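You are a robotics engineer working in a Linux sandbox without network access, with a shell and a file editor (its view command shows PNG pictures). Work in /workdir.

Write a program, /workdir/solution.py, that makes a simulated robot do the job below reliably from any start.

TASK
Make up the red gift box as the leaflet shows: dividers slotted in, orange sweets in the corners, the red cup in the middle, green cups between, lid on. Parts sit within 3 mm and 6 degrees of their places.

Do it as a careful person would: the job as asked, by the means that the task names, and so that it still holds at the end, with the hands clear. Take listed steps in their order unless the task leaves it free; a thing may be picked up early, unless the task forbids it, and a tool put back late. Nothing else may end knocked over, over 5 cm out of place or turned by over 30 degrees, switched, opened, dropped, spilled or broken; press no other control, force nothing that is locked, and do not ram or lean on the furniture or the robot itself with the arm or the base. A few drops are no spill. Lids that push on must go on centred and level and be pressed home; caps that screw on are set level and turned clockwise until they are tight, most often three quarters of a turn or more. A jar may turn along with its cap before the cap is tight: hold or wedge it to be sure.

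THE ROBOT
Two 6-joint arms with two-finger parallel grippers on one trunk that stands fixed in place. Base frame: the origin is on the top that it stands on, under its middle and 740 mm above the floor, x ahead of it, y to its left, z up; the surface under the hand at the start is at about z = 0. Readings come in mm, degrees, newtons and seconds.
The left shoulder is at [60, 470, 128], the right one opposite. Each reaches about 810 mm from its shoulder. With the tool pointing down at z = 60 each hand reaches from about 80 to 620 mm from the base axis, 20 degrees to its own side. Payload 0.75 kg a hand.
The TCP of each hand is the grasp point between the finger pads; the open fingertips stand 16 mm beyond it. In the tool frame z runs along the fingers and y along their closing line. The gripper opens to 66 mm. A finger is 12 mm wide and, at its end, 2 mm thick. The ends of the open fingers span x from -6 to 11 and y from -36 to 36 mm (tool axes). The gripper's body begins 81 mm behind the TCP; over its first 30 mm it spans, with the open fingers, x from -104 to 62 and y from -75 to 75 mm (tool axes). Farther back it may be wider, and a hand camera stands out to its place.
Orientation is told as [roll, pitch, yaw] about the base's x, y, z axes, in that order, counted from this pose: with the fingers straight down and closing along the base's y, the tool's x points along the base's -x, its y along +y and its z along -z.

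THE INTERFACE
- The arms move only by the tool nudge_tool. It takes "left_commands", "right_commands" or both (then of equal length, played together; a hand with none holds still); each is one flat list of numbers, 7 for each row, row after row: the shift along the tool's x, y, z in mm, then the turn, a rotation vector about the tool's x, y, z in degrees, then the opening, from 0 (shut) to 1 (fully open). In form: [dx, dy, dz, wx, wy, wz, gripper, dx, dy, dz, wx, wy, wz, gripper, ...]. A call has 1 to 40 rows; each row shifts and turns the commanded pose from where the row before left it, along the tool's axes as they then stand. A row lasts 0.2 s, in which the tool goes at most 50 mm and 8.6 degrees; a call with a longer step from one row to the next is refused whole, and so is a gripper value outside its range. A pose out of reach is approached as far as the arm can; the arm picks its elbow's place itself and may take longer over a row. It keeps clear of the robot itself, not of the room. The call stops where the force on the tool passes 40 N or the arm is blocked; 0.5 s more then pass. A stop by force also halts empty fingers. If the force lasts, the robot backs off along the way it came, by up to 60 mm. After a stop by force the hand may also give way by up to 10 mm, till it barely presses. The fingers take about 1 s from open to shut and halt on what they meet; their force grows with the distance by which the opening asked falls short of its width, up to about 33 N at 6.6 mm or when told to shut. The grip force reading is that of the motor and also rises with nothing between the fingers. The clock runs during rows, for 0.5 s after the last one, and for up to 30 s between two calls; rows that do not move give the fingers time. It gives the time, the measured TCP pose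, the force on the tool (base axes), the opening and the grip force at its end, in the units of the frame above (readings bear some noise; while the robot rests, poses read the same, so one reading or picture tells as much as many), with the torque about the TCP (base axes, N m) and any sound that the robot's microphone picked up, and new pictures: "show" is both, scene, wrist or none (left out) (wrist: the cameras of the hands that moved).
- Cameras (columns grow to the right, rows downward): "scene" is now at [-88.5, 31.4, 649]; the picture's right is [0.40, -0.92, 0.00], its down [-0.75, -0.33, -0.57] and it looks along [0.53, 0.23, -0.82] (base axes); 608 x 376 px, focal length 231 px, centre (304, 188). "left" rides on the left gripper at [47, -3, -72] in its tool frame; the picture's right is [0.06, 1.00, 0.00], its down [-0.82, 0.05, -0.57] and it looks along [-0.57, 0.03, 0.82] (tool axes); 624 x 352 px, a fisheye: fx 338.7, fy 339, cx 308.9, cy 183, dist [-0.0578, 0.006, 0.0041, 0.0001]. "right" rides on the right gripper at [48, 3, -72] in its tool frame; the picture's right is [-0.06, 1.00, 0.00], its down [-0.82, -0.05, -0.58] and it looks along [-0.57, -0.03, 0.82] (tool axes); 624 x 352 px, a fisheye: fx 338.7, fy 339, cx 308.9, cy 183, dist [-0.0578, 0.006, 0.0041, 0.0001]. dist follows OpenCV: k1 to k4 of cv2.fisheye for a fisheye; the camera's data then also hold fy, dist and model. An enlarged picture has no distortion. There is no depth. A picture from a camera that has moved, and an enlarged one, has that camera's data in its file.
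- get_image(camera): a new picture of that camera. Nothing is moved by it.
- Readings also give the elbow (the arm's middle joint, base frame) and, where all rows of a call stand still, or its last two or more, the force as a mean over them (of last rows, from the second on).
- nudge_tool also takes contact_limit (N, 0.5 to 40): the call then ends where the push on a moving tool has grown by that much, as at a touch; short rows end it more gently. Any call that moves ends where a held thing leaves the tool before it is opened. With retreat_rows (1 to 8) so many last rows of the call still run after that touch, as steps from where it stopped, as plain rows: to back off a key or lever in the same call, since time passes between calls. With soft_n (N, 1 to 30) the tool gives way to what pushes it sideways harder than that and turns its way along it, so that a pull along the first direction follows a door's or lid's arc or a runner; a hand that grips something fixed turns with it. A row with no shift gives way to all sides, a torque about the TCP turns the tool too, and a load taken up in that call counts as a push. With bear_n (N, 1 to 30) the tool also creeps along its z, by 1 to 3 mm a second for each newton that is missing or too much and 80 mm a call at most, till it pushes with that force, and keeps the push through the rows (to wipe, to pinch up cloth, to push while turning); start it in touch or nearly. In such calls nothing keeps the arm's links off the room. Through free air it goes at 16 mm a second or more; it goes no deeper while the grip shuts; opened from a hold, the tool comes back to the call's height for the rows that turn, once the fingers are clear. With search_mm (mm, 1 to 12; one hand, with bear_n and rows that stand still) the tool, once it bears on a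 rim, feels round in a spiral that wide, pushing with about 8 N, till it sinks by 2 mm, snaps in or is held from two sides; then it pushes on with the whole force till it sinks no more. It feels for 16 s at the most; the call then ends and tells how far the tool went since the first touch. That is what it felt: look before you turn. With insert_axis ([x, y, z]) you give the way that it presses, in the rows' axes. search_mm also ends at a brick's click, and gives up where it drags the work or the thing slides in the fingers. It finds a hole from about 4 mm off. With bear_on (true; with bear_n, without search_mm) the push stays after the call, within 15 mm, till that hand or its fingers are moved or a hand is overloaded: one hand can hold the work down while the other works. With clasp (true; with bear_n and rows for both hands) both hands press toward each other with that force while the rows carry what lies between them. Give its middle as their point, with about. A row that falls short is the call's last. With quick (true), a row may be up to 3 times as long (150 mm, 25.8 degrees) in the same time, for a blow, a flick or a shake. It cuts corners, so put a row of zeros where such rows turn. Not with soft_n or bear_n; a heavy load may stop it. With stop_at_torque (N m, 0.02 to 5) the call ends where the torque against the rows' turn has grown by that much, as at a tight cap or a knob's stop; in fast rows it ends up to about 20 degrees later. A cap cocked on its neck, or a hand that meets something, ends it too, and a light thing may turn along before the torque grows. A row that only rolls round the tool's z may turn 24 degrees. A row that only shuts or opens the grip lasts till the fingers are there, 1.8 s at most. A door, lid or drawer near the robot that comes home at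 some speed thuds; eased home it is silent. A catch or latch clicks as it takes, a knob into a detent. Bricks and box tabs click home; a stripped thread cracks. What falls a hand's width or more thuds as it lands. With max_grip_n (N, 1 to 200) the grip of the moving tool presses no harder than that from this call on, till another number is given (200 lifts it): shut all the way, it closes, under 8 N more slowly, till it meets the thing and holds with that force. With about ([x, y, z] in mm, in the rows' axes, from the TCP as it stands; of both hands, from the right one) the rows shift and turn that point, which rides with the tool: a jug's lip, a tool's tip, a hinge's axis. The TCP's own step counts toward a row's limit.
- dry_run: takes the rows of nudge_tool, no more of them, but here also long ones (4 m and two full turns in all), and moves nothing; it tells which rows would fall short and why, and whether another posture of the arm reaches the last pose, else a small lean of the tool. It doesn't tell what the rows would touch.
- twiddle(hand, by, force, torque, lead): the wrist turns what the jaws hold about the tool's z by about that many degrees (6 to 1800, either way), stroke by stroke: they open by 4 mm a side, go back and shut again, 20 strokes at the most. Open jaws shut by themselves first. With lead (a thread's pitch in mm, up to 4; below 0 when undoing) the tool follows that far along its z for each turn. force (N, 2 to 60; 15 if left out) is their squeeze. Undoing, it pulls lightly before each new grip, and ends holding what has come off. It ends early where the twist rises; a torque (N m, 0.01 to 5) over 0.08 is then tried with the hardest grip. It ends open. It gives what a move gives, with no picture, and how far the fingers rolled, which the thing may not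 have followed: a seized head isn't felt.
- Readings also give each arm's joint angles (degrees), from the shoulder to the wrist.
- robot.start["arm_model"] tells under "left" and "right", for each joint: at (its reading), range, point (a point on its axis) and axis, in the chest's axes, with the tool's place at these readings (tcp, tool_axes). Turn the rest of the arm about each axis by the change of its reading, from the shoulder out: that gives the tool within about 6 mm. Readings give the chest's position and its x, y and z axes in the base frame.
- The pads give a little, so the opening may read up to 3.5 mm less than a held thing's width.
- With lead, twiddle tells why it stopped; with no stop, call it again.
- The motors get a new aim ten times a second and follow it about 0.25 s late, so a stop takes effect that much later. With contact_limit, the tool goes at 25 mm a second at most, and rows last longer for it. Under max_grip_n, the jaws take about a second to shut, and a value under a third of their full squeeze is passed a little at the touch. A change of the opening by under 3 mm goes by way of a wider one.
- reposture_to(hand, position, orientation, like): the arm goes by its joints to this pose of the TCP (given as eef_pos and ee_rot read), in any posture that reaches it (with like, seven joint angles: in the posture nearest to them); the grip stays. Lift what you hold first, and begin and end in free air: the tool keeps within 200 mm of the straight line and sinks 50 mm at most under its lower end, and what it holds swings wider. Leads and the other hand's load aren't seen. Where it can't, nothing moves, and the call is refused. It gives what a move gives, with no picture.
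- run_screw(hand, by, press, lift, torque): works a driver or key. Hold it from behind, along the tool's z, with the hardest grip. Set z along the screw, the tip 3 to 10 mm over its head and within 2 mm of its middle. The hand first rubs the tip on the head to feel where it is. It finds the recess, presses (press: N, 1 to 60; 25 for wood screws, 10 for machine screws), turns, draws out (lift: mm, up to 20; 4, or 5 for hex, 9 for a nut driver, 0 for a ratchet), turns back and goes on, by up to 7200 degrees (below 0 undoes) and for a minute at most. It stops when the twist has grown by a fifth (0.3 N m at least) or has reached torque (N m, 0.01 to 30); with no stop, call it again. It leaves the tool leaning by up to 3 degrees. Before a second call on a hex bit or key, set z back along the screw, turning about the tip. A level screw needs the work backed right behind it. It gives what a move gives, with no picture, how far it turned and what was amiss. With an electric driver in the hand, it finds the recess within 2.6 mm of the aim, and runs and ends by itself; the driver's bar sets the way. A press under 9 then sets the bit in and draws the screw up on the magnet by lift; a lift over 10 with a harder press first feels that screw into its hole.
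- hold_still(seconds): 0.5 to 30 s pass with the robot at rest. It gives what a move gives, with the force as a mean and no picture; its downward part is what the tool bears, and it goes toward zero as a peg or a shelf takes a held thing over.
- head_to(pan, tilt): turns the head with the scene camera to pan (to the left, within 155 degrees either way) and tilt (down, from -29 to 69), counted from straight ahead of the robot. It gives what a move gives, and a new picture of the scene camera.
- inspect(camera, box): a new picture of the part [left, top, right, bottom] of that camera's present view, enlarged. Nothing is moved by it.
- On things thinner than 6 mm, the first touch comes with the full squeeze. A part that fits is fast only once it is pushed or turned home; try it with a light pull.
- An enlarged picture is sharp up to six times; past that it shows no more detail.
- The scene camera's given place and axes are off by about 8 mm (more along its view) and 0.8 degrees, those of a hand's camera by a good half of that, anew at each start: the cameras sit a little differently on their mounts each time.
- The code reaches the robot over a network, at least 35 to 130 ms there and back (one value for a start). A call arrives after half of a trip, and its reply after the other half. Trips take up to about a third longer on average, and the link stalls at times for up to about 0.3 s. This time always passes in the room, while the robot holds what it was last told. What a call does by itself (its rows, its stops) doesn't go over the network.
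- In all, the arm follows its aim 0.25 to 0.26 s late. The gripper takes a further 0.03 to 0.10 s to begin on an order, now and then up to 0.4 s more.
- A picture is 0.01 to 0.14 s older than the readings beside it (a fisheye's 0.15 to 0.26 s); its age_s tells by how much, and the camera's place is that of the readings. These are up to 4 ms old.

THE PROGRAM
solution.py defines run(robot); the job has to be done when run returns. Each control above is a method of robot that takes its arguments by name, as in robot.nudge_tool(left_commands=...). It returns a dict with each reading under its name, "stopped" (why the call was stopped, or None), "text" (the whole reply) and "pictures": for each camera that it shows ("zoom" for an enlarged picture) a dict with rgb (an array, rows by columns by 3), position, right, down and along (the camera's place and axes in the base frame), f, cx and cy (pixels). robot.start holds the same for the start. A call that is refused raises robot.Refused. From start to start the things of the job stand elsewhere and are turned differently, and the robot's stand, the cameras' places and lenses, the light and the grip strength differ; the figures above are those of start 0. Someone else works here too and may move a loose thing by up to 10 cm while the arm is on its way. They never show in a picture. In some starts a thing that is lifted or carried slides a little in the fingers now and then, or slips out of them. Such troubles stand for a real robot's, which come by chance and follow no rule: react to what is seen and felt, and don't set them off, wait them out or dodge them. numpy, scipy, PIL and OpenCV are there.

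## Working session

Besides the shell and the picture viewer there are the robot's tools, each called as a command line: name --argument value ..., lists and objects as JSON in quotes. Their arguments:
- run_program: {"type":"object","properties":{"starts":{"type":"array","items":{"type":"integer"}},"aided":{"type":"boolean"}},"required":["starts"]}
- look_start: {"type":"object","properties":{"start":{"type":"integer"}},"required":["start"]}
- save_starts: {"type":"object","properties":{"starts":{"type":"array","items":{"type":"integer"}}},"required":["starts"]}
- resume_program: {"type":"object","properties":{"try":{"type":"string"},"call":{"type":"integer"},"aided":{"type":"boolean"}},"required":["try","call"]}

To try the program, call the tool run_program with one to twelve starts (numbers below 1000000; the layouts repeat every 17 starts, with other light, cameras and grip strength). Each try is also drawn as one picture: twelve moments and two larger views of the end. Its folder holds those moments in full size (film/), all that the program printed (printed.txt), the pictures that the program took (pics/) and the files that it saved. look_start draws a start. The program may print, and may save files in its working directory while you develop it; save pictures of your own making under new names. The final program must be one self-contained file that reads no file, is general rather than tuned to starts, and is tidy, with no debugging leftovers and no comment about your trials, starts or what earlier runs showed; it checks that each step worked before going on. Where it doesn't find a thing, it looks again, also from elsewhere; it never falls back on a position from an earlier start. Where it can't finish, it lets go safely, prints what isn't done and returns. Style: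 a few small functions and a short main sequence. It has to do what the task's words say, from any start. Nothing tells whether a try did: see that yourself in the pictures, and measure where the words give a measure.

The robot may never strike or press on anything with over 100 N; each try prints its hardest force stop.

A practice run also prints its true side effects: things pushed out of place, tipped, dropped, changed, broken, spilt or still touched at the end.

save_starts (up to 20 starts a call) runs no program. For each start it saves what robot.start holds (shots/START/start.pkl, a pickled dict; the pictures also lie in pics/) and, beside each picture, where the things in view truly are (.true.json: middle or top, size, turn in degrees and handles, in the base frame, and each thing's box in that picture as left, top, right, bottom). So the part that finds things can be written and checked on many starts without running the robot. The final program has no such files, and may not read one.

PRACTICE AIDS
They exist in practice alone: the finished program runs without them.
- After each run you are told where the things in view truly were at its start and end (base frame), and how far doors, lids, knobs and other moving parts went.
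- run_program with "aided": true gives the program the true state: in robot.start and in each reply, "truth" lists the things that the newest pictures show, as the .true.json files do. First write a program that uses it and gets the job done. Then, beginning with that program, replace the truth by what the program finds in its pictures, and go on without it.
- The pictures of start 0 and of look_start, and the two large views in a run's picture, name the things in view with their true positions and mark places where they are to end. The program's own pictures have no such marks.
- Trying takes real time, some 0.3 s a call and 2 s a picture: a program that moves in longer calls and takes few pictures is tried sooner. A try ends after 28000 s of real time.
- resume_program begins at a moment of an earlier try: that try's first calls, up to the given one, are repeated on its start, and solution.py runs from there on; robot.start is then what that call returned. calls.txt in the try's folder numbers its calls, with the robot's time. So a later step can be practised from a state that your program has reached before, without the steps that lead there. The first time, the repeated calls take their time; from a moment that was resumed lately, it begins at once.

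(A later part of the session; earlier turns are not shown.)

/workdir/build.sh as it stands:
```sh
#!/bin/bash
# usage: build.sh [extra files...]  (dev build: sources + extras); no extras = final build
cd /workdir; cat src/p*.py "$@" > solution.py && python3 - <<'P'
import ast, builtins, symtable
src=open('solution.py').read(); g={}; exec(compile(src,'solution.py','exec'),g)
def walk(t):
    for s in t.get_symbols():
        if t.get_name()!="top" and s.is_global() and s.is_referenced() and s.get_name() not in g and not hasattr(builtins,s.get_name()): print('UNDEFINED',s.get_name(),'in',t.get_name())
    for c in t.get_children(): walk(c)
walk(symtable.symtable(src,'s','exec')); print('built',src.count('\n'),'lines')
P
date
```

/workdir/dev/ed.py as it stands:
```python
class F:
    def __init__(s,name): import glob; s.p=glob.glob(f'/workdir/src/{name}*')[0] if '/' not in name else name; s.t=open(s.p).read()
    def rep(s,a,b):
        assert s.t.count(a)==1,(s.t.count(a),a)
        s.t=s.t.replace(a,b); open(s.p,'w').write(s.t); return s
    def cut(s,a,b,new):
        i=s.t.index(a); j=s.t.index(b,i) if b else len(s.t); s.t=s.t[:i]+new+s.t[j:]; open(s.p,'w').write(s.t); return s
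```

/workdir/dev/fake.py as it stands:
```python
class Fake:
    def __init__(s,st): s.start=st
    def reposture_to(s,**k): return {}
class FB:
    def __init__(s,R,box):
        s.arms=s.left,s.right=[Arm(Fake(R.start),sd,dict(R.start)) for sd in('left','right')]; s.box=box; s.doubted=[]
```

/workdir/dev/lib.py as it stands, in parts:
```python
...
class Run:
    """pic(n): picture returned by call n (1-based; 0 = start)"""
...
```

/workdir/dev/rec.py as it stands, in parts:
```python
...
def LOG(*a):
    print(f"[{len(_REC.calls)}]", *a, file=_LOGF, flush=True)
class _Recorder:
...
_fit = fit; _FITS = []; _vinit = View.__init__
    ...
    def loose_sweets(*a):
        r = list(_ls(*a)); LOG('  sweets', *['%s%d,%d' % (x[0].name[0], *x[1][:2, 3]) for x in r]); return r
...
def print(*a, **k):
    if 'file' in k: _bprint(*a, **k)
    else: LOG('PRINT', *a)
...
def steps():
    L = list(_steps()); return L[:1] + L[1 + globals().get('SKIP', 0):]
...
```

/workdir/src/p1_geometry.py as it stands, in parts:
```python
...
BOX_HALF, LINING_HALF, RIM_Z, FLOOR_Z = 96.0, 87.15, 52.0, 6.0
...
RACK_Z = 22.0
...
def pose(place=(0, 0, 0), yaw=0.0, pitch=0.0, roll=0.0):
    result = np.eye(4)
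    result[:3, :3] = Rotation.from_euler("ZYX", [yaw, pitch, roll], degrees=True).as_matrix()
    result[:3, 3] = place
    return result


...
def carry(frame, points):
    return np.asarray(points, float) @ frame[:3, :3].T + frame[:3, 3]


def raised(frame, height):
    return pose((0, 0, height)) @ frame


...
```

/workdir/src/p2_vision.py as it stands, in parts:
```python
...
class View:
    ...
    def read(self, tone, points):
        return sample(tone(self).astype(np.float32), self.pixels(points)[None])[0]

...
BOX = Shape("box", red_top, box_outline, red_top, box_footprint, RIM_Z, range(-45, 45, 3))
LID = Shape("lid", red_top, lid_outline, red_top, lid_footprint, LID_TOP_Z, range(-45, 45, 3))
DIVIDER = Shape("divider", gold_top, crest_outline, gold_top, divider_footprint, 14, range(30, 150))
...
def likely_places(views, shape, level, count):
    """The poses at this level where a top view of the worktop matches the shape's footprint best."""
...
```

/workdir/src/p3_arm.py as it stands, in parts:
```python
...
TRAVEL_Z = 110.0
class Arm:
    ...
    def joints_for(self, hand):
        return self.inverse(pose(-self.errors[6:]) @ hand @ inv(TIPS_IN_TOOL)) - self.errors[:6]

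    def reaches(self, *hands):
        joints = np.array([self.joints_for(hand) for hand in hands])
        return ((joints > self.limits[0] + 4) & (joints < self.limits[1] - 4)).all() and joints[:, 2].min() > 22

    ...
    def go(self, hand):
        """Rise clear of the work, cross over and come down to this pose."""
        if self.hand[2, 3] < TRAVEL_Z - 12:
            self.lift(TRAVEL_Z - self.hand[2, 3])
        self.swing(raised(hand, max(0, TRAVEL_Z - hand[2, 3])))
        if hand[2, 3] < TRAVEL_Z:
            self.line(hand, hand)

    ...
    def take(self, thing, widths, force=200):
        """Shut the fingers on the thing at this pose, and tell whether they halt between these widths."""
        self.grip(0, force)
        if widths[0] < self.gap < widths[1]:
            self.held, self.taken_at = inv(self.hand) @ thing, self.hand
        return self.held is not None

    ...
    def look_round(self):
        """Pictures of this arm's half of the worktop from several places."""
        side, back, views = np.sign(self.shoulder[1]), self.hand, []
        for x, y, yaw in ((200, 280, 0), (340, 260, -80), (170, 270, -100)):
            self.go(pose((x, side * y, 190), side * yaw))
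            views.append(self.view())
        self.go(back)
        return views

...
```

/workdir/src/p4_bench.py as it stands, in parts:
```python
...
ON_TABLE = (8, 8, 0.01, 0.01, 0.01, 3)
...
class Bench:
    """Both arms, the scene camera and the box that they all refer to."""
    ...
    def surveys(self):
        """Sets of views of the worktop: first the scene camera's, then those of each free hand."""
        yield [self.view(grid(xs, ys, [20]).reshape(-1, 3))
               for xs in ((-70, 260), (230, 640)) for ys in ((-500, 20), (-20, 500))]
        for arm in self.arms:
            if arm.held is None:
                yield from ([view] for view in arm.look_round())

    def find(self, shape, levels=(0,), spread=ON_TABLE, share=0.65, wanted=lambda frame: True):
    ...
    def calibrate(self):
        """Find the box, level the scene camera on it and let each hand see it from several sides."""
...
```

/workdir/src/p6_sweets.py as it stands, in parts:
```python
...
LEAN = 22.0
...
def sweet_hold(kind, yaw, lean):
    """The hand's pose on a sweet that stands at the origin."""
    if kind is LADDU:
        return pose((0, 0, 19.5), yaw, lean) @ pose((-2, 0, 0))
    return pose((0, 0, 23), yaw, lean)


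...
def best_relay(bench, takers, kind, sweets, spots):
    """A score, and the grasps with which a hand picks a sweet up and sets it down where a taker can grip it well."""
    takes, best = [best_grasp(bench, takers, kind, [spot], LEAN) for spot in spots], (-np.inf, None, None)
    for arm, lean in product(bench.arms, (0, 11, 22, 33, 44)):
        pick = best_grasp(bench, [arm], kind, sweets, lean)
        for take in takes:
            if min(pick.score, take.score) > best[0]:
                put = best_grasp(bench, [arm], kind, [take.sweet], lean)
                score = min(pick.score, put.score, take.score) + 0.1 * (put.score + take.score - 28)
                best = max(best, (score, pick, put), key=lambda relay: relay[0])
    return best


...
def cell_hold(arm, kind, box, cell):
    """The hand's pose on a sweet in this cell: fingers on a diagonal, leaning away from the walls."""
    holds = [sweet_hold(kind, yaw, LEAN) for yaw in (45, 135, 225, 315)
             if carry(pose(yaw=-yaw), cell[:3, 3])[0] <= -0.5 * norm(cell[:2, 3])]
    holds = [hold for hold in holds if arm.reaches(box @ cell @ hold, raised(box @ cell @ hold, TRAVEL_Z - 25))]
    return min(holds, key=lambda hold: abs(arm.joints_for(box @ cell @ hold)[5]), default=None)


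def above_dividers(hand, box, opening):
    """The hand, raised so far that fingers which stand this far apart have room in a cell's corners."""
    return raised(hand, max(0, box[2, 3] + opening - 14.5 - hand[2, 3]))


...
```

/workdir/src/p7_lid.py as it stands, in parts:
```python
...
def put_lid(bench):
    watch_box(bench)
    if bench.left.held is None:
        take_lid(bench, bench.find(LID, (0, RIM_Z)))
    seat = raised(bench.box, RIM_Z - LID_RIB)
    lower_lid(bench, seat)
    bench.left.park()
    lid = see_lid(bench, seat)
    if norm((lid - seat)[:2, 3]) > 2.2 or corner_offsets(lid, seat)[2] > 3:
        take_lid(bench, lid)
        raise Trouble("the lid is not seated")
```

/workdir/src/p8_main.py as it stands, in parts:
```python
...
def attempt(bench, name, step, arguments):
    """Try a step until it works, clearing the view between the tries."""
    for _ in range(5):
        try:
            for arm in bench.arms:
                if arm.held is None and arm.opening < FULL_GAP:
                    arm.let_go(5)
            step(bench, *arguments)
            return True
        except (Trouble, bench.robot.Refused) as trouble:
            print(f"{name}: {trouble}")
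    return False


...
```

```bash
cd /workdir && cat > /tmp/e2.py <<'E'
exec(open('/workdir/dev/ed.py').read())
f=F('p6')
f.cut('''    holds = [sweet_hold(kind, yaw, LEAN) for yaw in (45''','def above_dividers','''    yaws = [yaw for yaw in (45, 135, 225, 315) if carry(pose(yaw=-yaw), cell[:3, 3])[0] <= -0.5 * norm(cell[:2, 3])]
    for skew in (0, 5, -5, 10, -10):
        holds = [sweet_hold(kind, yaw + skew, LEAN) for yaw in yaws]
        holds = [hold for hold in holds if arm.reaches(box @ cell @ hold, raised(box @ cell @ hold, TRAVEL_Z - 25))]
        if holds:
            return min(holds, key=lambda hold: abs(arm.joints_for(box @ cell @ hold)[5]))
    return None


''')
f.rep("score = min(pick.score, put.score, take.score) + 0.1 * (put.score + take.score - 28)","score = min(pick.score, put.score, take.score) + (put.score + take.score - 28 - abs(lean - LEAN)) / 10")
E
python3 /tmp/e2.py; cat > dev/t36.py <<'E'
exec(open('/workdir/dev/lib.py').read()); exec(open('/workdir/dev/fake.py').read())
R=Run('020_start51'); b=FB(R,None); bad=[]
for x,y,w in product((240,280,320,345,370),(-40,-15,20,50,80,110,130),(-12,-6,0,6,12)):
    box=pose((x,y,0),w)
    for n,fn,a in steps():
        if fn is put_sweet and all(cell_hold(arm,a[0],box,a[1]) is None for arm in b.arms): bad.append((x,y,w,*(a[1][:2,3]/59).astype(int).tolist()))
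print(bad)
E
python3 dev/t36.py; python3 dev/t35.py 0 2 5 8 10 11 14 15 16
```

```text
[]
0 9 rR12 gL13 gL12 gR13 ->[160,0|22 14] gL14 gR13 ->[160,0|22 14] gL14 oL13 oL12 oR14 ->[160,0|22 14] oL14 oR14 ->[160,0|22 14] oL14
2 9 rR13 gR14 gR13 gR12 gR5 oL12 oR14 ->[160,-30|22 14] oL13 oR13 ->[160,-30|22 14] oL13 oR12 ->[160,-60|22 14] oL13
5 9 rR13 gR14 gR13 gR11 gR11 ->[160,-120|44 13] gR14 oR14 oL13 oR12 oR2(499,-392)
8 9 rR5 gR14 gR13 ->[160,-60|22 14] gL13 gR12 gR11 oL14 oL13 oR14 ->[160,0|22 13] oL13 oR13 ->[160,-60|22 14] oL13
10 9 rR7 gR13 gR13 gR13 gR13 oR13 oR12 oR14 oR12
11 9 rR13 gR14 gR13 gR9 gR8 oL11 oR14 oR13 oR13
14 9 rR11 gR14 gR13 gR12 gR13 oL13 oR14 oR12 oL12
15 9 rR11 gL13 gR13 gR12 gR3(469,-405) oR14 oR14 oR13 oR13
16 9 rR5 gR14 gR12 gR12 gL12 oR14 oR12 oL11 oR11
```

```bash
cd /workdir && cat > dev/x_round.py <<'E'

def run(robot):
    b = Bench(robot); b.calibrate()
    for views in b.surveys():
        LOG('VIEW', views[0].call)
        loose_sweets(b, views)
        for shape, level in ((BOX, 0), (LID, 0), (DIVIDER, RACK_Z)):
            LOG('   ', shape.name, *['%.2f@%d,%d' % (f.share, *f.frame[:2, 3]) for f in (_fit(views, shape, g, ON_TABLE, 8) for g in likely_places(views, shape, level, 6)) if f.share > .4])
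E
./build.sh dev/x_round.py dev/rec.py
```

```text
built 1263 lines
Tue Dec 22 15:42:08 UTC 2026
```

run_program --starts '[56,66]' --aided true

```text
start 56: the program ran to its end; ended at 104 s after 56 calls; force stops 0; side effects: none; picture: runs/021_start56/film.png
truly, at the start (base frame, mm): red gift box middle [323.0, -12.0, 26.0], turned -90.0 degrees; gold divider middle [168.0, 239.0, 22.0], turned -100.0 degrees; gold divider middle [204.0, 233.0, 22.0], turned -100.0 degrees; gold divider middle [239.0, 227.0, 22.0], turned -100.0 degrees; gold divider middle [275.0, 220.0, 22.0], turned -100.0 degrees; orange laddu middle [94.0, -67.0, 19.0], turned -121.0 degrees; orange laddu middle [240.0, -237.0, 23.0], turned 137.0 degrees; orange laddu middle [499.0, -392.0, 19.0], turned 146.0 degrees; orange laddu middle [111.0, 79.0, 19.0], turned 63.0 degrees; cup of fried rings middle [108.0, -348.0, 16.0], turned 145.0 degrees; cup of fried rings middle [63.0, -268.0, 16.0], turned -117.0 degrees; cup of fried rings middle [357.0, -170.0, 20.0], turned 161.0 degrees; cup of fried rings middle [386.0, -237.0, 20.0], turned 59.0 degrees; cup of fried coils middle [97.0, -164.0, 16.0], turned -49.0 degrees; window lid middle [471.0, 233.0, 17.0], turned -176.0 degrees; square steel tray middle [313.0, -237.0, 6.0], turned -90.0 degrees
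truly, at the end (base frame, mm): red gift box middle [323.0, -12.0, 26.0], turned -90.0 degrees; gold divider middle [168.0, 239.0, 22.0], turned -100.0 degrees; gold divider middle [204.0, 233.0, 22.0], turned -100.0 degrees; gold divider middle [239.0, 227.0, 22.0], turned -100.0 degrees; gold divider middle [275.0, 220.0, 22.0], turned -100.0 degrees; orange laddu middle [94.0, -67.0, 19.0], turned -121.0 degrees; orange laddu middle [240.0, -237.0, 23.0], turned 137.0 degrees; orange laddu middle [499.0, -392.0, 19.0], turned 146.0 degrees; orange laddu middle [111.0, 79.0, 19.0], turned 63.0 degrees; cup of fried rings middle [108.0, -348.0, 16.0], turned 145.0 degrees; cup of fried rings middle [63.0, -268.0, 16.0], turned -117.0 degrees; cup of fried rings middle [357.0, -170.0, 20.0], turned 161.0 degrees; cup of fried rings middle [386.0, -237.0, 20.0], turned 59.0 degrees; cup of fried coils middle [97.0, -164.0, 16.0], turned -49.0 degrees; window lid middle [471.0, 233.0, 17.0], turned -176.0 degrees; brass barrel middle [335.0, -465.0, 57.0], turned -90.0 degrees

start 66: the program ran to its end; ended at 106 s after 56 calls; force stops 0; side effects: none; picture: runs/021_start66/film.png
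truly, at the start (base frame, mm): red gift box middle [327.0, 4.0, 26.0], turned -83.0 degrees; gold divider middle [191.0, 244.0, 22.0], turned -98.0 degrees; gold divider middle [227.0, 239.0, 22.0], turned -98.0 degrees; gold divider middle [262.0, 234.0, 22.0], turned -98.0 degrees; gold divider middle [298.0, 229.0, 22.0], turned -98.0 degrees; orange laddu middle [278.0, -166.0, 23.0], turned -123.0 degrees; orange laddu middle [111.0, -298.0, 19.0], turned -135.0 degrees; orange laddu middle [150.0, -229.0, 19.0], turned 173.0 degrees; orange laddu middle [376.0, -166.0, 23.0], turned -130.0 degrees; cup of fried rings middle [84.0, -147.0, 16.0], turned 142.0 degrees; cup of fried rings middle [284.0, -285.0, 20.0], turned -166.0 degrees; cup of fried rings middle [469.0, -405.0, 16.0], turned -88.0 degrees; cup of fried rings middle [172.0, 56.0, 16.0], turned -110.0 degrees; cup of fried coils middle [386.0, -310.0, 20.0], turned 106.0 degrees; window lid middle [488.0, 242.0, 17.0], turned -91.0 degrees; square steel tray middle [313.0, -237.0, 6.0], turned -90.0 degrees
truly, at the end (base frame, mm): red gift box middle [327.0, 4.0, 26.0], turned -83.0 degrees; gold divider middle [191.0, 244.0, 22.0], turned -98.0 degrees; gold divider middle [227.0, 239.0, 22.0], turned -98.0 degrees; gold divider middle [262.0, 234.0, 22.0], turned -98.0 degrees; gold divider middle [298.0, 229.0, 22.0], turned -98.0 degrees; orange laddu middle [278.0, -166.0, 23.0], turned -123.0 degrees; orange laddu middle [111.0, -298.0, 19.0], turned -135.0 degrees; orange laddu middle [150.0, -229.0, 19.0], turned 173.0 degrees; orange laddu middle [376.0, -166.0, 23.0], turned -130.0 degrees; cup of fried rings middle [84.0, -147.0, 16.0], turned 142.0 degrees; cup of fried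 rings middle [284.0, -285.0, 20.0], turned -166.0 degrees; cup of fried rings middle [469.0, -405.0, 16.0], turned -88.0 degrees; cup of fried rings middle [172.0, 56.0, 16.0], turned -110.0 degrees; cup of fried coils middle [386.0, -310.0, 20.0], turned 106.0 degrees; window lid middle [488.0, 242.0, 17.0], turned -91.0 degrees; brass barrel middle [335.0, -465.0, 57.0], turned -90.0 degrees
```

```bash
cd /workdir && grep -hv "fit#" runs/021*/log.txt | cut -c1-170
```

```text
[42] VIEW 39
[42]   sweets g109,-331 g64,-252 o498,-372 g388,-219 o242,-220 g358,-152 o92,-50 o108,94 r97,-147
[42]     box 0.88@323,5 0.40@269,4
[42]     lid 0.99@469,251
[42]     divider 1.00@237,243 0.95@273,237 0.95@201,249 0.96@166,255
[49] VIEW 44
[49]   sweets
[49]     box
[49]     lid 1.00@465,249 0.40@462,285
[49]     divider 0.90@199,246 0.83@234,239 0.83@272,249
[49] VIEW 46
[49]   sweets o238,-238 g382,-194 g111,-331
[49]     box 0.88@322,4 0.88@322,4 0.44@322,42 0.45@294,4
[49]     lid 0.94@467,250 0.71@464,288 0.54@461,317
[49]     divider 1.00@271,236 0.93@155,196 0.93@189,180 1.00@229,206 0.80@216,332
[49] VIEW 48
[49]   sweets r99,-144
[49]     box 0.83@322,6 0.43@434,277 0.83@322,6
[49]     lid 1.00@465,252 0.73@464,85 0.86@492,88 0.50@330,-68
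[49]     divider 0.85@161,240 0.71@194,215 0.75@230,215 0.56@263,194
[56] VIEW 51
[56]   sweets o507,-379 g391,-223
[56]     box 0.75@326,0 0.47@326,-31
[56]     lid
[56]     divider
[56] VIEW 53
[56]   sweets r105,-153 g72,-255 o244,-224 g360,-156 g389,-223
[56]     box 0.53@324,-2
[56]     lid 0.78@470,238
[56]     divider 0.72@233,164
[56] VIEW 55
[56]   sweets o114,96 r102,-151 g69,-254 g387,-226
[56]     box 0.81@327,1 0.81@327,1
[56]     lid 0.48@336,73
[56]     divider 0.40@262,139 0.42@158,206 0.52@236,256 0.95@202,242
[56] real 109 cpu 28
[42] VIEW 39
[42]   sweets g466,-401 o109,-292 r387,-308 o277,-162 o147,-223 o375,-162 g283,-282 g82,-142 g170,59
[42]     box 0.89@327,7
[42]     lid 0.96@488,245 0.43@654,241 0.41@488,204
[42]     divider 1.00@298,233 1.00@262,237 0.95@226,242 0.96@191,248
[49] VIEW 44
[49]   sweets g174,64
[49]     box
[49]     lid 0.99@492,246 0.45@660,243
[49]     divider 0.91@193,248 0.80@304,257 0.87@229,244 0.83@265,239
[49] VIEW 46
[49]   sweets o379,-179 o278,-171 r572,-57
[49]     box 0.84@328,5 0.84@328,5 0.46@304,2
[49]     lid 0.95@490,243 0.56@491,286
[49]     divider 0.77@293,188 0.96@189,222 1.00@262,224 0.91@225,224 0.71@312,341
[49] VIEW 48
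[49]   sweets g174,61 g87,-140 o285,-180
[49]     box 0.82@329,8 0.48@457,270 0.81@329,8 0.81@329,8
[49]     lid 1.00@491,245 0.71@465,79 0.85@488,79 0.59@435,80
[49]     divider 0.96@193,248 0.93@229,243 1.00@306,271 0.81@262,221
[56] VIEW 51
[56]   sweets g465,-401
[56]     box 0.54@326,2
[56]     lid 0.55@343,-6 0.41@341,34 0.46@345,-11
[56]     divider
[56] VIEW 53
[56]   sweets o151,-225 o377,-161 o278,-161 g87,-144 g285,-280
[56]     box 0.83@328,6 0.83@328,7 0.50@290,2
[56]     lid 0.66@489,245 0.79@517,244
[56]     divider 0.48@222,187 0.52@256,172 0.98@185,170
[56] VIEW 55
[56]   sweets g86,-145 g173,57 o151,-226 o114,-295 o382,-159
[56]     box 0.79@328,6 0.79@328,7 0.79@328,6
[56]     lid 0.48@337,82 0.40@325,252
[56]     divider 0.57@296,204 1.00@263,231
[56] real 110 cpu 27
```

```bash
cd /workdir && cat > /tmp/e3.py <<'E'
exec(open('/workdir/dev/ed.py').read())
F('p3').rep('''((200, 280, 0), (340, 260, -80), (170, 270, -100)):
            self.go(pose((x, side * y, 190), side * yaw))''','''((370, 270, 0), (190, 240, 0), (170, 270, -90)):
            self.go(pose((x, side * y, 220), side * yaw, 20))''')
F('p7').rep("bench.find(LID, (0, RIM_Z))","bench.find(LID, (0, RIM_Z), share=0.75)")
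F('p8').rep("for _ in range(5):","for _ in range(7):")
E
python3 /tmp/e3.py; cat > /tmp/c.py <<'E'
exec(open('/workdir/dev/lib.py').read()); exec(open('/workdir/dev/fake.py').read())
R=Run('020_start51'); b=FB(R,None)
for a in b.arms:
    s=np.sign(a.shoulder[1])
    for x,y,w in ((370, 270, 0), (190, 240, 0), (170, 270, -90)): h=pose((x,s*y,220),s*w,20); print(a.reaches(h),a.joints_for(h))
E
python3 /tmp/c.py; ./build.sh dev/rec.py
```

```text
True [-27.4 -63.6  59.8  -9.7 111.4 -29.5]
True [-48.1 -88.2  90.5 -15.  101.  -49.2]
True [-68.3 -90.4  92.7   7.6 106.2  22.6]
True [ 27.3 -63.6  59.8   9.7 111.4  29.5]
True [ 48.  -88.2  90.5  15.  101.   49.2]
True [ 68.3 -90.4  92.7  -7.6 106.2 -22.6]
built 1255 lines
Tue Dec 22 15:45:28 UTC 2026
```

run_program --starts '[68,73,83,84,72,70,77,80]' --aided true

```text
start 68: the program ran to its end; ended at 856 s after 640 calls; force stops 0; side effects: none; picture: runs/022_start68/film.png
truly, at the start (base frame, mm): red gift box middle [322.0, 109.0, 26.0], turned -93.0 degrees; gold divider middle [237.0, 340.0, 22.0], turned -88.0 degrees; gold divider middle [273.0, 341.0, 22.0], turned -88.0 degrees; gold divider middle [309.0, 342.0, 22.0], turned -88.0 degrees; gold divider middle [345.0, 344.0, 22.0], turned -88.0 degrees; orange laddu middle [272.0, -95.0, 23.0], turned -43.0 degrees; orange laddu middle [189.0, -241.0, 19.0], turned 164.0 degrees; orange laddu middle [271.0, -209.0, 23.0], turned -175.0 degrees; orange laddu middle [399.0, -49.0, 23.0], turned -144.0 degrees; cup of fried rings middle [82.0, 102.0, 16.0], turned -165.0 degrees; cup of fried rings middle [344.0, -207.0, 20.0], turned -34.0 degrees; cup of fried rings middle [413.0, -121.0, 20.0], turned 33.0 degrees; cup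 of fried rings middle [188.0, -117.0, 16.0], turned 165.0 degrees; cup of fried coils middle [417.0, -206.0, 20.0], turned 107.0 degrees; window lid middle [490.0, 327.0, 17.0], turned -89.0 degrees; square steel tray middle [342.0, -134.0, 6.0], turned -89.0 degrees
truly, at the end (base frame, mm): red gift box middle [322.0, 108.0, 26.0], turned -94.0 degrees; gold divider middle [352.0, 106.0, 20.0], turned -94.0 degrees; gold divider middle [293.0, 110.0, 20.0], turned -94.0 degrees; gold divider middle [324.0, 137.0, 20.0], turned -4.0 degrees; gold divider middle [320.0, 79.0, 20.0], turned -4.0 degrees; orange laddu middle [385.0, 163.0, 25.0], turned 15.0 degrees; orange laddu middle [267.0, 171.0, 25.0], turned 156.0 degrees; orange laddu middle [260.0, 53.0, 25.0], turned -60.0 degrees; orange laddu middle [376.0, 45.0, 25.0], turned -172.0 degrees; cup of fried rings middle [327.0, 167.0, 22.0], turned -178.0 degrees; cup of fried rings middle [318.0, 49.0, 22.0], turned -97.0 degrees; cup of fried rings middle [264.0, 111.0, 22.0], turned -144.0 degrees; cup of fried rings middle [381.0, 103.0, 22.0], turned -10.0 degrees; cup of fried coils middle [322.0, 108.0, 22.0], turned 149.0 degrees; window lid middle [322.0, 108.0, 63.0], turned -94.0 degrees; red handwheel middle [380.0, 486.0, 38.0], turned 180.0 degrees

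start 73: the program ran to its end; ended at 1031 s after 752 calls; force stops 0; side effects: none; picture: runs/022_start73/film.png
truly, at the start (base frame, mm): red gift box middle [323.0, -12.0, 26.0], turned -90.0 degrees; gold divider middle [168.0, 239.0, 22.0], turned -100.0 degrees; gold divider middle [204.0, 233.0, 22.0], turned -100.0 degrees; gold divider middle [239.0, 227.0, 22.0], turned -100.0 degrees; gold divider middle [275.0, 220.0, 22.0], turned -100.0 degrees; orange laddu middle [94.0, -67.0, 19.0], turned -121.0 degrees; orange laddu middle [240.0, -237.0, 23.0], turned 137.0 degrees; orange laddu middle [499.0, -392.0, 19.0], turned 146.0 degrees; orange laddu middle [111.0, 79.0, 19.0], turned 63.0 degrees; cup of fried rings middle [108.0, -348.0, 16.0], turned 145.0 degrees; cup of fried rings middle [63.0, -268.0, 16.0], turned -117.0 degrees; cup of fried rings middle [357.0, -170.0, 20.0], turned 161.0 degrees; cup of fried rings middle [386.0, -237.0, 20.0], turned 59.0 degrees; cup of fried coils middle [97.0, -164.0, 16.0], turned -49.0 degrees; window lid middle [471.0, 233.0, 17.0], turned -176.0 degrees; red handwheel middle [380.0, 386.0, 38.0], turned -180.0 degrees
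truly, at the end (base frame, mm): red gift box middle [323.0, -16.0, 26.0], turned -90.0 degrees; gold divider middle [352.0, -15.0, 20.0], turned -90.0 degrees; gold divider middle [293.0, -15.0, 20.0], turned -90.0 degrees; gold divider middle [322.0, 14.0, 20.0], turned 0.0 degrees; gold divider middle [323.0, -45.0, 20.0], turned 0.0 degrees; orange laddu middle [264.0, 43.0, 25.0], turned -174.0 degrees; orange laddu middle [382.0, 44.0, 25.0], turned -58.0 degrees; orange laddu middle [264.0, -75.0, 25.0], turned 71.0 degrees; orange laddu middle [382.0, -75.0, 25.0], turned -131.0 degrees; cup of fried rings middle [265.0, -17.0, 22.0], turned -122.0 degrees; cup of fried rings middle [325.0, -75.0, 22.0], turned -101.0 degrees; cup of fried rings middle [382.0, -16.0, 22.0], turned -60.0 degrees; cup of fried rings middle [323.0, 43.0, 22.0], turned -105.0 degrees; cup of fried coils middle [323.0, -15.0, 22.0], turned 77.0 degrees; window lid middle [323.0, -17.0, 63.0], turned -180.0 degrees; brass barrel middle [335.0, -465.0, 57.0], turned -90.0 degrees

start 83: the program ran to its end; ended at 792 s after 605 calls; force stops 0; side effects: none; picture: runs/022_start83/film.png
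truly, at the start (base frame, mm): red gift box middle [327.0, 4.0, 26.0], turned -83.0 degrees; gold divider middle [191.0, 244.0, 22.0], turned -98.0 degrees; gold divider middle [227.0, 239.0, 22.0], turned -98.0 degrees; gold divider middle [262.0, 234.0, 22.0], turned -98.0 degrees; gold divider middle [298.0, 229.0, 22.0], turned -98.0 degrees; orange laddu middle [278.0, -166.0, 23.0], turned -123.0 degrees; orange laddu middle [111.0, -298.0, 19.0], turned -135.0 degrees; orange laddu middle [150.0, -229.0, 19.0], turned 173.0 degrees; orange laddu middle [376.0, -166.0, 23.0], turned -130.0 degrees; cup of fried rings middle [84.0, -147.0, 16.0], turned 142.0 degrees; cup of fried rings middle [284.0, -285.0, 20.0], turned -166.0 degrees; cup of fried rings middle [469.0, -405.0, 16.0], turned -88.0 degrees; cup of fried rings middle [172.0, 56.0, 16.0], turned -110.0 degrees; cup of fried coils middle [386.0, -310.0, 20.0], turned 106.0 degrees; window lid middle [488.0, 242.0, 17.0], turned -91.0 degrees; divider rack middle [244.0, 237.0, 9.0], turned -98.0 degrees
truly, at the end (base frame, mm): red gift box middle [325.0, 7.0, 26.0], turned -82.0 degrees; gold divider middle [354.0, 11.0, 20.0], turned -82.0 degrees; gold divider middle [295.0, 3.0, 20.0], turned -82.0 degrees; gold divider middle [321.0, 36.0, 20.0], turned 8.0 degrees; gold divider middle [328.0, -23.0, 20.0], turned 8.0 degrees; orange laddu middle [374.0, 73.0, 25.0], turned 38.0 degrees; orange laddu middle [274.0, -59.0, 25.0], turned -142.0 degrees; orange laddu middle [391.0, -44.0, 25.0], turned -103.0 degrees; orange laddu middle [259.0, 59.0, 25.0], turned 91.0 degrees; cup of fried rings middle [332.0, -53.0, 22.0], turned -106.0 degrees; cup of fried rings middle [318.0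, 65.0, 22.0], turned -8.0 degrees; cup of fried rings middle [265.0, -1.0, 22.0], turned 116.0 degrees; cup of fried rings middle [384.0, 15.0, 22.0], turned 34.0 degrees; cup of fried coils middle [324.0, 7.0, 22.0], turned -38.0 degrees; window lid middle [325.0, 7.0, 63.0], turned -82.0 degrees; brass barrel middle [335.0, -465.0, 57.0], turned -90.0 degrees

start 84: the program ran to its end; ended at 799 s after 625 calls; force stops 0; side effects: none; picture: runs/022_start84/film.png
truly, at the start (base frame, mm): red gift box middle [255.0, -5.0, 26.0], turned -90.0 degrees; gold divider middle [67.0, 227.0, 22.0], turned -104.0 degrees; gold divider middle [101.0, 218.0, 22.0], turned -104.0 degrees; gold divider middle [136.0, 209.0, 22.0], turned -104.0 degrees; gold divider middle [171.0, 200.0, 22.0], turned -104.0 degrees; orange laddu middle [400.0, 13.0, 19.0], turned -174.0 degrees; orange laddu middle [67.0, -307.0, 19.0], turned 108.0 degrees; orange laddu middle [227.0, -172.0, 23.0], turned 161.0 degrees; orange laddu middle [80.0, -167.0, 19.0], turned -149.0 degrees; cup of fried rings middle [81.0, 66.0, 16.0], turned -153.0 degrees; cup of fried rings middle [263.0, -310.0, 20.0], turned -35.0 degrees; cup of fried rings middle [316.0, -151.0, 20.0], turned 72.0 degrees; cup of fried rings middle [300.0, -243.0, 20.0], turned 168.0 degrees; cup of fried coils middle [373.0, -411.0, 16.0], turned 105.0 degrees; window lid middle [436.0, 217.0, 17.0], turned -93.0 degrees; brass barrel middle [285.0, -465.0, 57.0], turned -90.0 degrees
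truly, at the end (base frame, mm): red gift box middle [254.0, -6.0, 26.0], turned -90.0 degrees; gold divider middle [284.0, -6.0, 20.0], turned -90.0 degrees; gold divider middle [225.0, -6.0, 20.0], turned -90.0 degrees; gold divider middle [254.0, -35.0, 20.0], turned 0.0 degrees; gold divider middle [255.0, 23.0, 20.0], turned 0.0 degrees; orange laddu middle [196.0, -65.0, 25.0], turned 51.0 degrees; orange laddu middle [195.0, 52.0, 25.0], turned 18.0 degrees; orange laddu middle [313.0, 53.0, 25.0], turned -49.0 degrees; orange laddu middle [312.0, -65.0, 25.0], turned -45.0 degrees; cup of fried rings middle [255.0, 53.0, 22.0], turned -169.0 degrees; cup of fried rings middle [196.0, -6.0, 22.0], turned -65.0 degrees; cup of fried rings middle [255.0, -65.0, 22.0], turned -109.0 degrees; cup of fried rings middle [312.0, -7.0, 22.0], turned -131.0 degrees; cup of fried coils middle [254.0, -7.0, 22.0], turned 133.0 degrees; window lid middle [255.0, -5.0, 63.0], turned -90.0 degrees; brass barrel middle [285.0, -465.0, 57.0], turned -90.0 degrees

start 72: the program ran to its end; ended at 777 s after 611 calls; force stops 0; side effects: none; picture: runs/022_start72/film.png
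truly, at the start (base frame, mm): red gift box middle [305.0, 45.0, 26.0], turned -90.0 degrees; gold divider middle [132.0, 283.0, 22.0], turned -109.0 degrees; gold divider middle [166.0, 271.0, 22.0], turned -109.0 degrees; gold divider middle [200.0, 260.0, 22.0], turned -109.0 degrees; gold divider middle [234.0, 248.0, 22.0], turned -109.0 degrees; orange laddu middle [240.0, -114.0, 23.0], turned 90.0 degrees; orange laddu middle [240.0, -187.0, 23.0], turned 137.0 degrees; orange laddu middle [453.0, -348.0, 19.0], turned -1.0 degrees; orange laddu middle [140.0, 16.0, 19.0], turned -129.0 degrees; cup of fried rings middle [383.0, -247.0, 20.0], turned -53.0 degrees; cup of fried rings middle [159.0, -278.0, 16.0], turned 48.0 degrees; cup of fried rings middle [161.0, 131.0, 16.0], turned 169.0 degrees; cup of fried rings middle [277.0, -260.0, 20.0], turned -140.0 degrees; cup of fried coils middle [70.0, -57.0, 16.0], turned -175.0 degrees; window lid middle [511.0, 288.0, 17.0], turned -91.0 degrees; square steel tray middle [313.0, -187.0, 6.0], turned -90.0 degrees
truly, at the end (base frame, mm):

start 70: the program ran to its end; ended at 907 s after 646 calls; force stops 0; side effects: none; picture: runs/022_start70/film.png
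truly, at the start (base frame, mm): red gift box middle [305.0, 61.0, 26.0], turned -94.0 degrees; gold divider middle [275.0, 295.0, 22.0], turned -96.0 degrees; gold divider middle [311.0, 292.0, 22.0], turned -96.0 degrees; gold divider middle [347.0, 288.0, 22.0], turned -96.0 degrees; gold divider middle [383.0, 284.0, 22.0], turned -96.0 degrees; orange laddu middle [129.0, -140.0, 19.0], turned -68.0 degrees; orange laddu middle [159.0, -293.0, 19.0], turned 19.0 degrees; orange laddu middle [262.0, -252.0, 23.0], turned 179.0 degrees; orange laddu middle [427.0, -111.0, 23.0], turned 133.0 degrees; cup of fried rings middle [99.0, -45.0, 16.0], turned 172.0 degrees; cup of fried rings middle [466.0, -378.0, 16.0], turned -9.0 degrees; cup of fried rings middle [407.0, -274.0, 20.0], turned 168.0 degrees; cup of fried rings middle [327.0, -231.0, 20.0], turned -118.0 degrees; cup of fried coils middle [404.0, -197.0, 20.0], turned 28.0 degrees; window lid middle [539.0, 267.0, 17.0], turned -90.0 degrees; square steel tray middle [342.0, -185.0, 6.0], turned -95.0 degrees
truly, at the end (base frame, mm): red gift box middle [305.0, 59.0, 26.0], turned -94.0 degrees; gold divider middle [335.0, 57.0, 20.0], turned -94.0 degrees; gold divider middle [276.0, 61.0, 20.0], turned -94.0 degrees; gold divider middle [307.0, 89.0, 20.0], turned -4.0 degrees; gold divider middle [303.0, 30.0, 20.0], turned -4.0 degrees; orange laddu middle [367.0, 115.0, 25.0], turned 119.0 degrees; orange laddu middle [250.0, 122.0, 25.0], turned -61.0 degrees; orange laddu middle [360.0, -4.0, 25.0], turned -75.0 degrees; orange laddu middle [243.0, 6.0, 25.0], turned 67.0 degrees; cup of fried rings middle [309.0, 119.0, 22.0], turned 8.0 degrees; cup of fried rings middle [246.0,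 64.0, 22.0], turned -178.0 degrees; cup of fried rings middle [300.0, 0.0, 22.0], turned -176.0 degrees; cup of fried rings middle [363.0, 55.0, 22.0], turned -36.0 degrees; cup of fried coils middle [304.0, 59.0, 22.0], turned -126.0 degrees; window lid middle [306.0, 59.0, 63.0], turned -94.0 degrees; brass barrel middle [335.0, -415.0, 57.0], turned -90.0 degrees

start 77: the program ran to its end; ended at 819 s after 629 calls; force stops 0; side effects: none; picture: runs/022_start77/film.png
truly, at the start (base frame, mm): 
truly, at the end (base frame, mm): red gift box middle [261.0, 9.0, 26.0], turned -95.0 degrees; gold divider middle [291.0, 6.0, 20.0], turned -95.0 degrees; gold divider middle [232.0, 11.0, 20.0], turned -95.0 degrees; gold divider middle [264.0, 38.0, 20.0], turned -5.0 degrees; gold divider middle [260.0, -21.0, 20.0], turned -5.0 degrees; orange laddu middle [326.0, 62.0, 25.0], turned -156.0 degrees; orange laddu middle [199.0, -46.0, 25.0], turned -20.0 degrees; orange laddu middle [207.0, 73.0, 25.0], turned 73.0 degrees; orange laddu middle [314.0, -56.0, 25.0], turned 103.0 degrees; cup of fried rings middle [321.0, 4.0, 22.0], turned -20.0 degrees; cup of fried rings middle [268.0, 67.0, 22.0], turned -178.0 degrees; cup of fried rings middle [202.0, 14.0, 22.0], turned -40.0 degrees; cup of fried rings middle [256.0, -50.0, 22.0], turned -37.0 degrees; cup of fried coils middle [261.0, 9.0, 22.0], turned -94.0 degrees; window lid middle [262.0, 9.0, 63.0], turned -95.0 degrees; brass barrel middle [335.0, -465.0, 57.0], turned -90.0 degrees

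start 80: the program ran to its end; ended at 738 s after 574 calls; force stops 0; side effects: none; picture: runs/022_start80/film.png
truly, at the start (base frame, mm): 
truly, at the end (base frame, mm): red gift box middle [316.0, 7.0, 26.0], turned 93.0 degrees; gold divider middle [345.0, 8.0, 20.0], turned -87.0 degrees; gold divider middle [286.0, 6.0, 20.0], turned -87.0 degrees; gold divider middle [313.0, 36.0, 20.0], turned 3.0 degrees; gold divider middle [317.0, -22.0, 20.0], turned 3.0 degrees; orange laddu middle [378.0, -49.0, 25.0], turned -67.0 degrees; orange laddu middle [253.0, 61.0, 25.0], turned 35.0 degrees; orange laddu middle [261.0, -56.0, 25.0], turned -56.0 degrees; orange laddu middle [370.0, 71.0, 25.0], turned 48.0 degrees; cup of fried rings middle [257.0, 4.0, 22.0], turned -129.0 degrees; cup of fried rings middle [374.0, 11.0, 22.0], turned -92.0 degrees; cup of fried rings middle [320.0, -52.0, 22.0], turned 155.0 degrees; cup of fried rings middle [312.0, 65.0, 22.0], turned 175.0 degrees; cup of fried coils middle [317.0, 8.0, 22.0], turned -115.0 degrees; window lid middle [316.0, 7.0, 63.0], turned -87.0 degrees; brass barrel middle [335.0, -465.0, 57.0], turned -90.0 degrees
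```

```bash
cd /workdir; python3 dev/score.py 022; python3 dev/t34.py 022; grep -h "settle" runs/022*/log.txt | awk '{print $3}' | sort -n | uniq -c | tr '\n' ' '
```

```text
022_start68 OK  div 0.6 coi 0.0 rin 1.4 lad 1.0 lid 0.5 640
     [461] orange sweet: the orange sweet is not where it was seen
022_start70 OK  div 0.6 coi 1.0 rin 1.1 lad 2.0 lid 1.1 646
     [288] green cup: the green cup is not where it was seen
022_start72 FAIL div 1.1 coi 1.4 rin 1.0 lad 1.0 lid 10.5 611
     [440] orange sweet: stopped in row 1 (right hand): the held thing left the tool
     [566] lid: stopped in row 10 (left hand): the held thing left the tool
022_start73 OK  div 1.1 coi 1.0 rin 2.0 lad 1.0 lid 1.1 752
     [426] green cup: the green cup is not where it was seen
     [438] green cup: the green cup is not where it was seen
     [461] green cup: no green cup is in sight and in reach
     [469] green cup: the green cup is not where it was seen
     [481] green cup: the green cup is not where it was seen
022_start77 OK  div 1.7 coi 0.0 rin 2.0 lad 2.4 lid 1.1 629
     [552] orange sweet: stopped in row 9 (right hand): the held thing left the tool
022_start80 OK  div 1.5 coi 1.4 rin 1.3 lad 2.7 lid 0.5 574
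022_start83 OK  div 1.4 coi 1.0 rin 2.0 lad 1.9 lid 0.5 605
022_start84 OK  div 1.1 coi 1.0 rin 1.4 lad 1.0 lid 1.5 625
     [290] red cup: the red cup is not where it was seen
start68  R0.3/0.0 G1.2/0.9 G0.8/0.9 G0.2/0.2 G0.7/1.4 L1.3/1.3 L0.5/0.7 L0.6/0.3 L0.8/1.0
start70  R1.4/1.0 G3.2/3.3>0.8/0.9 G0.6/0.2 G0.9/1.4 G0.9/0.2 L0.7/1.0 L0.1/0.3 L0.2/0.3 L1.5/2.0
start72  R0.3/0.0 G1.1/1.0 G0.4/0.0 G0.6/1.0 G0.5/0.0 L0.5/1.4 L3.0/2.8>0.6/0.0 L0.4/1.0 L1.1/1.0
start73  R0.6/1.4 G0.7/1.4 G1.2/1.0 G1.7/2.0 G5.7/4.5>1.8/nan>1.7/2.2 L0.7/0.0 L1.0/1.0 L1.9/1.4>0.9/0.0 L0.6/0.0
start77  R0.7/nan G1.2/1.2 G1.0/1.2 G1.9/1.7>0.2/0.3 G1.1/0.3 L0.9/0.6 L2.2/2.0>1.4/1.3 L0.9/0.4 L2.0/2.5>1.1/2.4
start80  R1.7/1.4 G0.3/0.2 G0.9/1.4 G0.7/0.9 G0.3/1.4 L1.8/2.7 L0.9/1.2 L2.5/2.4>1.7/2.1 L0.9/1.3
start83  R0.1/0.0 G0.9/0.6 G0.9/1.3 G1.2/2.0 G1.9/0.6>1.5/0.6 L0.3/0.7 L0.3/1.0 L4.1/4.0>2.0/1.8>1.6/1.9 L0.6/1.0
start84  R1.6/2.2 G2.3/3.0>2.6/1.0>0.7/1.4 G0.7/0.0 G0.6/1.0 G0.6/1.0 L0.7/0.0 L1.0/1.0 L1.2/1.0 L1.1/1.0
[0.9 1.9 3.4 1.  2.1 3.5 0.7 1.4 1.7 6.  6.8 7.3]
[0.9 2.1 3.3 1.  2.4 3.1 0.7 1.3 1.5 6.1 6.7 7.2]
    218 1      89 2      78 3      40 4      20 5       7 6       4 7       1 8       5 9 
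```

```bash
cd /workdir && sed -n '/STEP lid/,$p' runs/022_start72/log.txt | cut -c1-150; sed -n '/^\[41[0-9]\]/,/^\[50[0-9]\]/p' runs/022_start73/log.txt | cut -c1-150
```

```text
[549] STEP lid
[553]   fit#389 box 0.91 [0.1 -1.8 -0.0 -0.2 -0.1 -0.2] at [304.9 32.7 -0.0] true 305 45 26 y-90 t0
[560]   fit#390 lid 0.98 [-0.8 2.5 -2.7 0.5 0.1 -0.2] at [511.6 279.6 -2.7] true 511 288 17 y-91 t0
[563]     settle 2 [0.4 -0.3 -0.3] at [511.7 279.5 14.3]
[564]     grip left 17.2
[566] PRINT lid: stopped in row 10 (left hand): the held thing left the tool; the commanded pose is now the measured one
[574]   fit#392 box 0.92 [-0.3 -0.2 0.2 -0.1 0.1 0.1] at [304.5 34.4 0.2] true 305 45 26 y-90 t0
[581]   fit#393 lid 0.98 [-0.3 2.5 -2.4 0.5 0.2 -0.2] at [511.6 280.7 -2.4] true 511 290 17 y-91 t0
[585]     settle 3 [0.1 -0.8 -0.8] at [511.6 280.5 14.6]
[586]     grip left 17.1
[591]   fit#394 lid 0.82 [-1.0 -0.4 0.0 -0.0 0.1 0.1] at [302.8 33.8 68.2] true 304 44 84 y-90 t1
[597]     settle 6 [-0.3 -0.1 -0.4] at [305.7 34.6 72.4]
[599]   fit#395 lid 0.75 [0.0 0.0 1.2 -0.1 -0.2 -0.0] at [304.4 34.5 57.8] true 305 45 73 y-90 t0
[608]   fit#396 lid 0.96 [-0.0 -0.1 0.6 0.1 -0.0 0.2] at [304.8 34.4 46.6] 
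[608] STEP hands
[611] real 907 cpu 41
```

View /workdir/runs/022_start72/film.png

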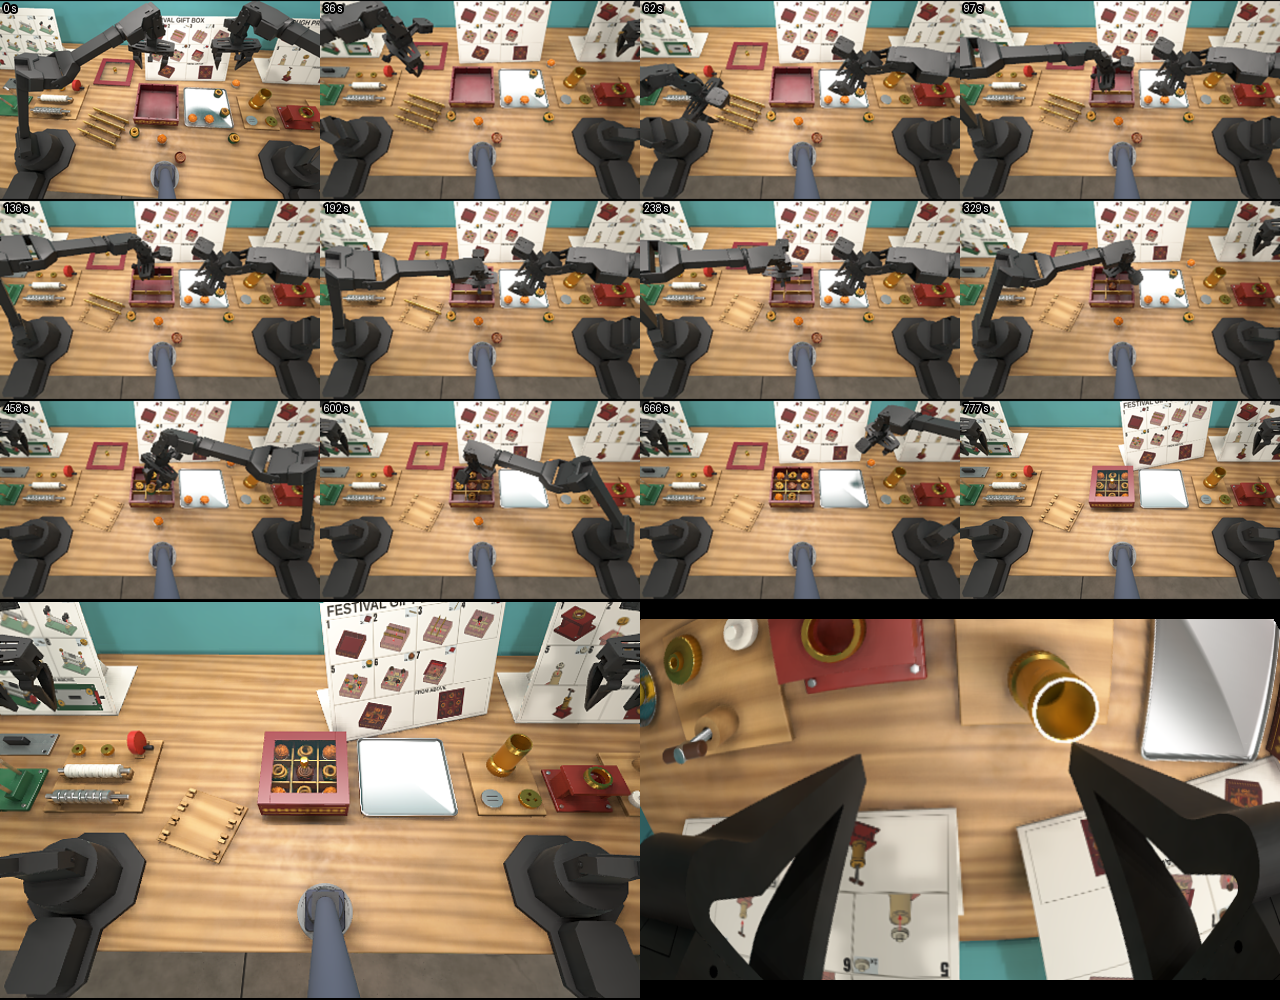

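```bash
cd /workdir && awk -F'[][]' '$2>=418 && $2<=505' runs/022_start73/log.txt | cut -c1-150; cat dev/show.py
```

```text
[423]   sweets o491,-387 o236,-232 o88,-60 o106,84 g187,-117
[426]   fit#333 green cup 0.50 [-0.3 0.3 3.3 0.0 -0.0 0.0] at [187.3 -116.7 5.3] true 192 -122 22 y-22 t27
[426] PRINT green cup: the green cup is not where it was seen
[435]   sweets o491,-387 o236,-232 o88,-60 o106,84 g187,-117
[438]   fit#343 green cup 0.53 [-0.7 0.2 3.4 0.0 -0.0 0.0] at [187.0 -116.8 5.4] true 192 -122 22 y-22 t27
[438] PRINT green cup: the green cup is not where it was seen
[447]   sweets o491,-387 o236,-232 o88,-60 o106,84
[454]   sweets
[454]   sweets o92,-61 o109,86
[454]   sweets o109,84
[461]   sweets o494,-390 o330,-537
[461]   sweets o90,-66
[461]   sweets o500,-391 o93,-61
[461] PRINT green cup: no green cup is in sight and in reach
[466]   sweets o491,-387 o236,-232 o88,-60 o106,84 g187,-117
[469]   fit#374 green cup 0.47 [-0.7 0.1 3.4 0.0 -0.0 0.0] at [187.0 -116.9 5.3] true 192 -122 22 y-22 t27
[469] PRINT green cup: the green cup is not where it was seen
[478]   sweets o491,-387 o236,-232 o88,-60 o106,84 g187,-117
[481]   fit#384 green cup 0.50 [-0.6 0.4 3.3 -0.0 -0.0 0.0] at [187.0 -116.6 5.2] true 192 -122 22 y-22 t27
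[481] PRINT green cup: the green cup is not where it was seen
[490]   sweets o491,-387 o236,-232 o88,-60 o106,84
[497]   sweets
[497]   sweets o109,86 g173,-114
[500]   fit#396 green cup 0.73 [12.9 -2.4 2.7 0.0 -0.0 0.0] at [186.5 -116.5 4.9] true 192 -122 22 y-22 t27
[504]     settle 3 [1.4 0.7 0.3] at [186.5 -116.5 47.9]
# show.py RUN cols scale fitnumbers... (or cN for the picture of call N)
exec(open('/workdir/dev/lib.py').read())
R=Run(sys.argv[1]); ims=[]
for k in sys.argv[4:]:
    if k[0]=='c': ims.append(R.pic(int(k[1:]))['rgb']); continue
    vs,sh,g,sp,re,F=getfit(R,int(k)); ims+=[draw(v,[(sh,F)]) for v in vs]
sc=float(sys.argv[3]); save(cv2.resize(tile(ims,int(sys.argv[2])),None,fx=sc,fy=sc,interpolation=cv2.INTER_AREA))
```

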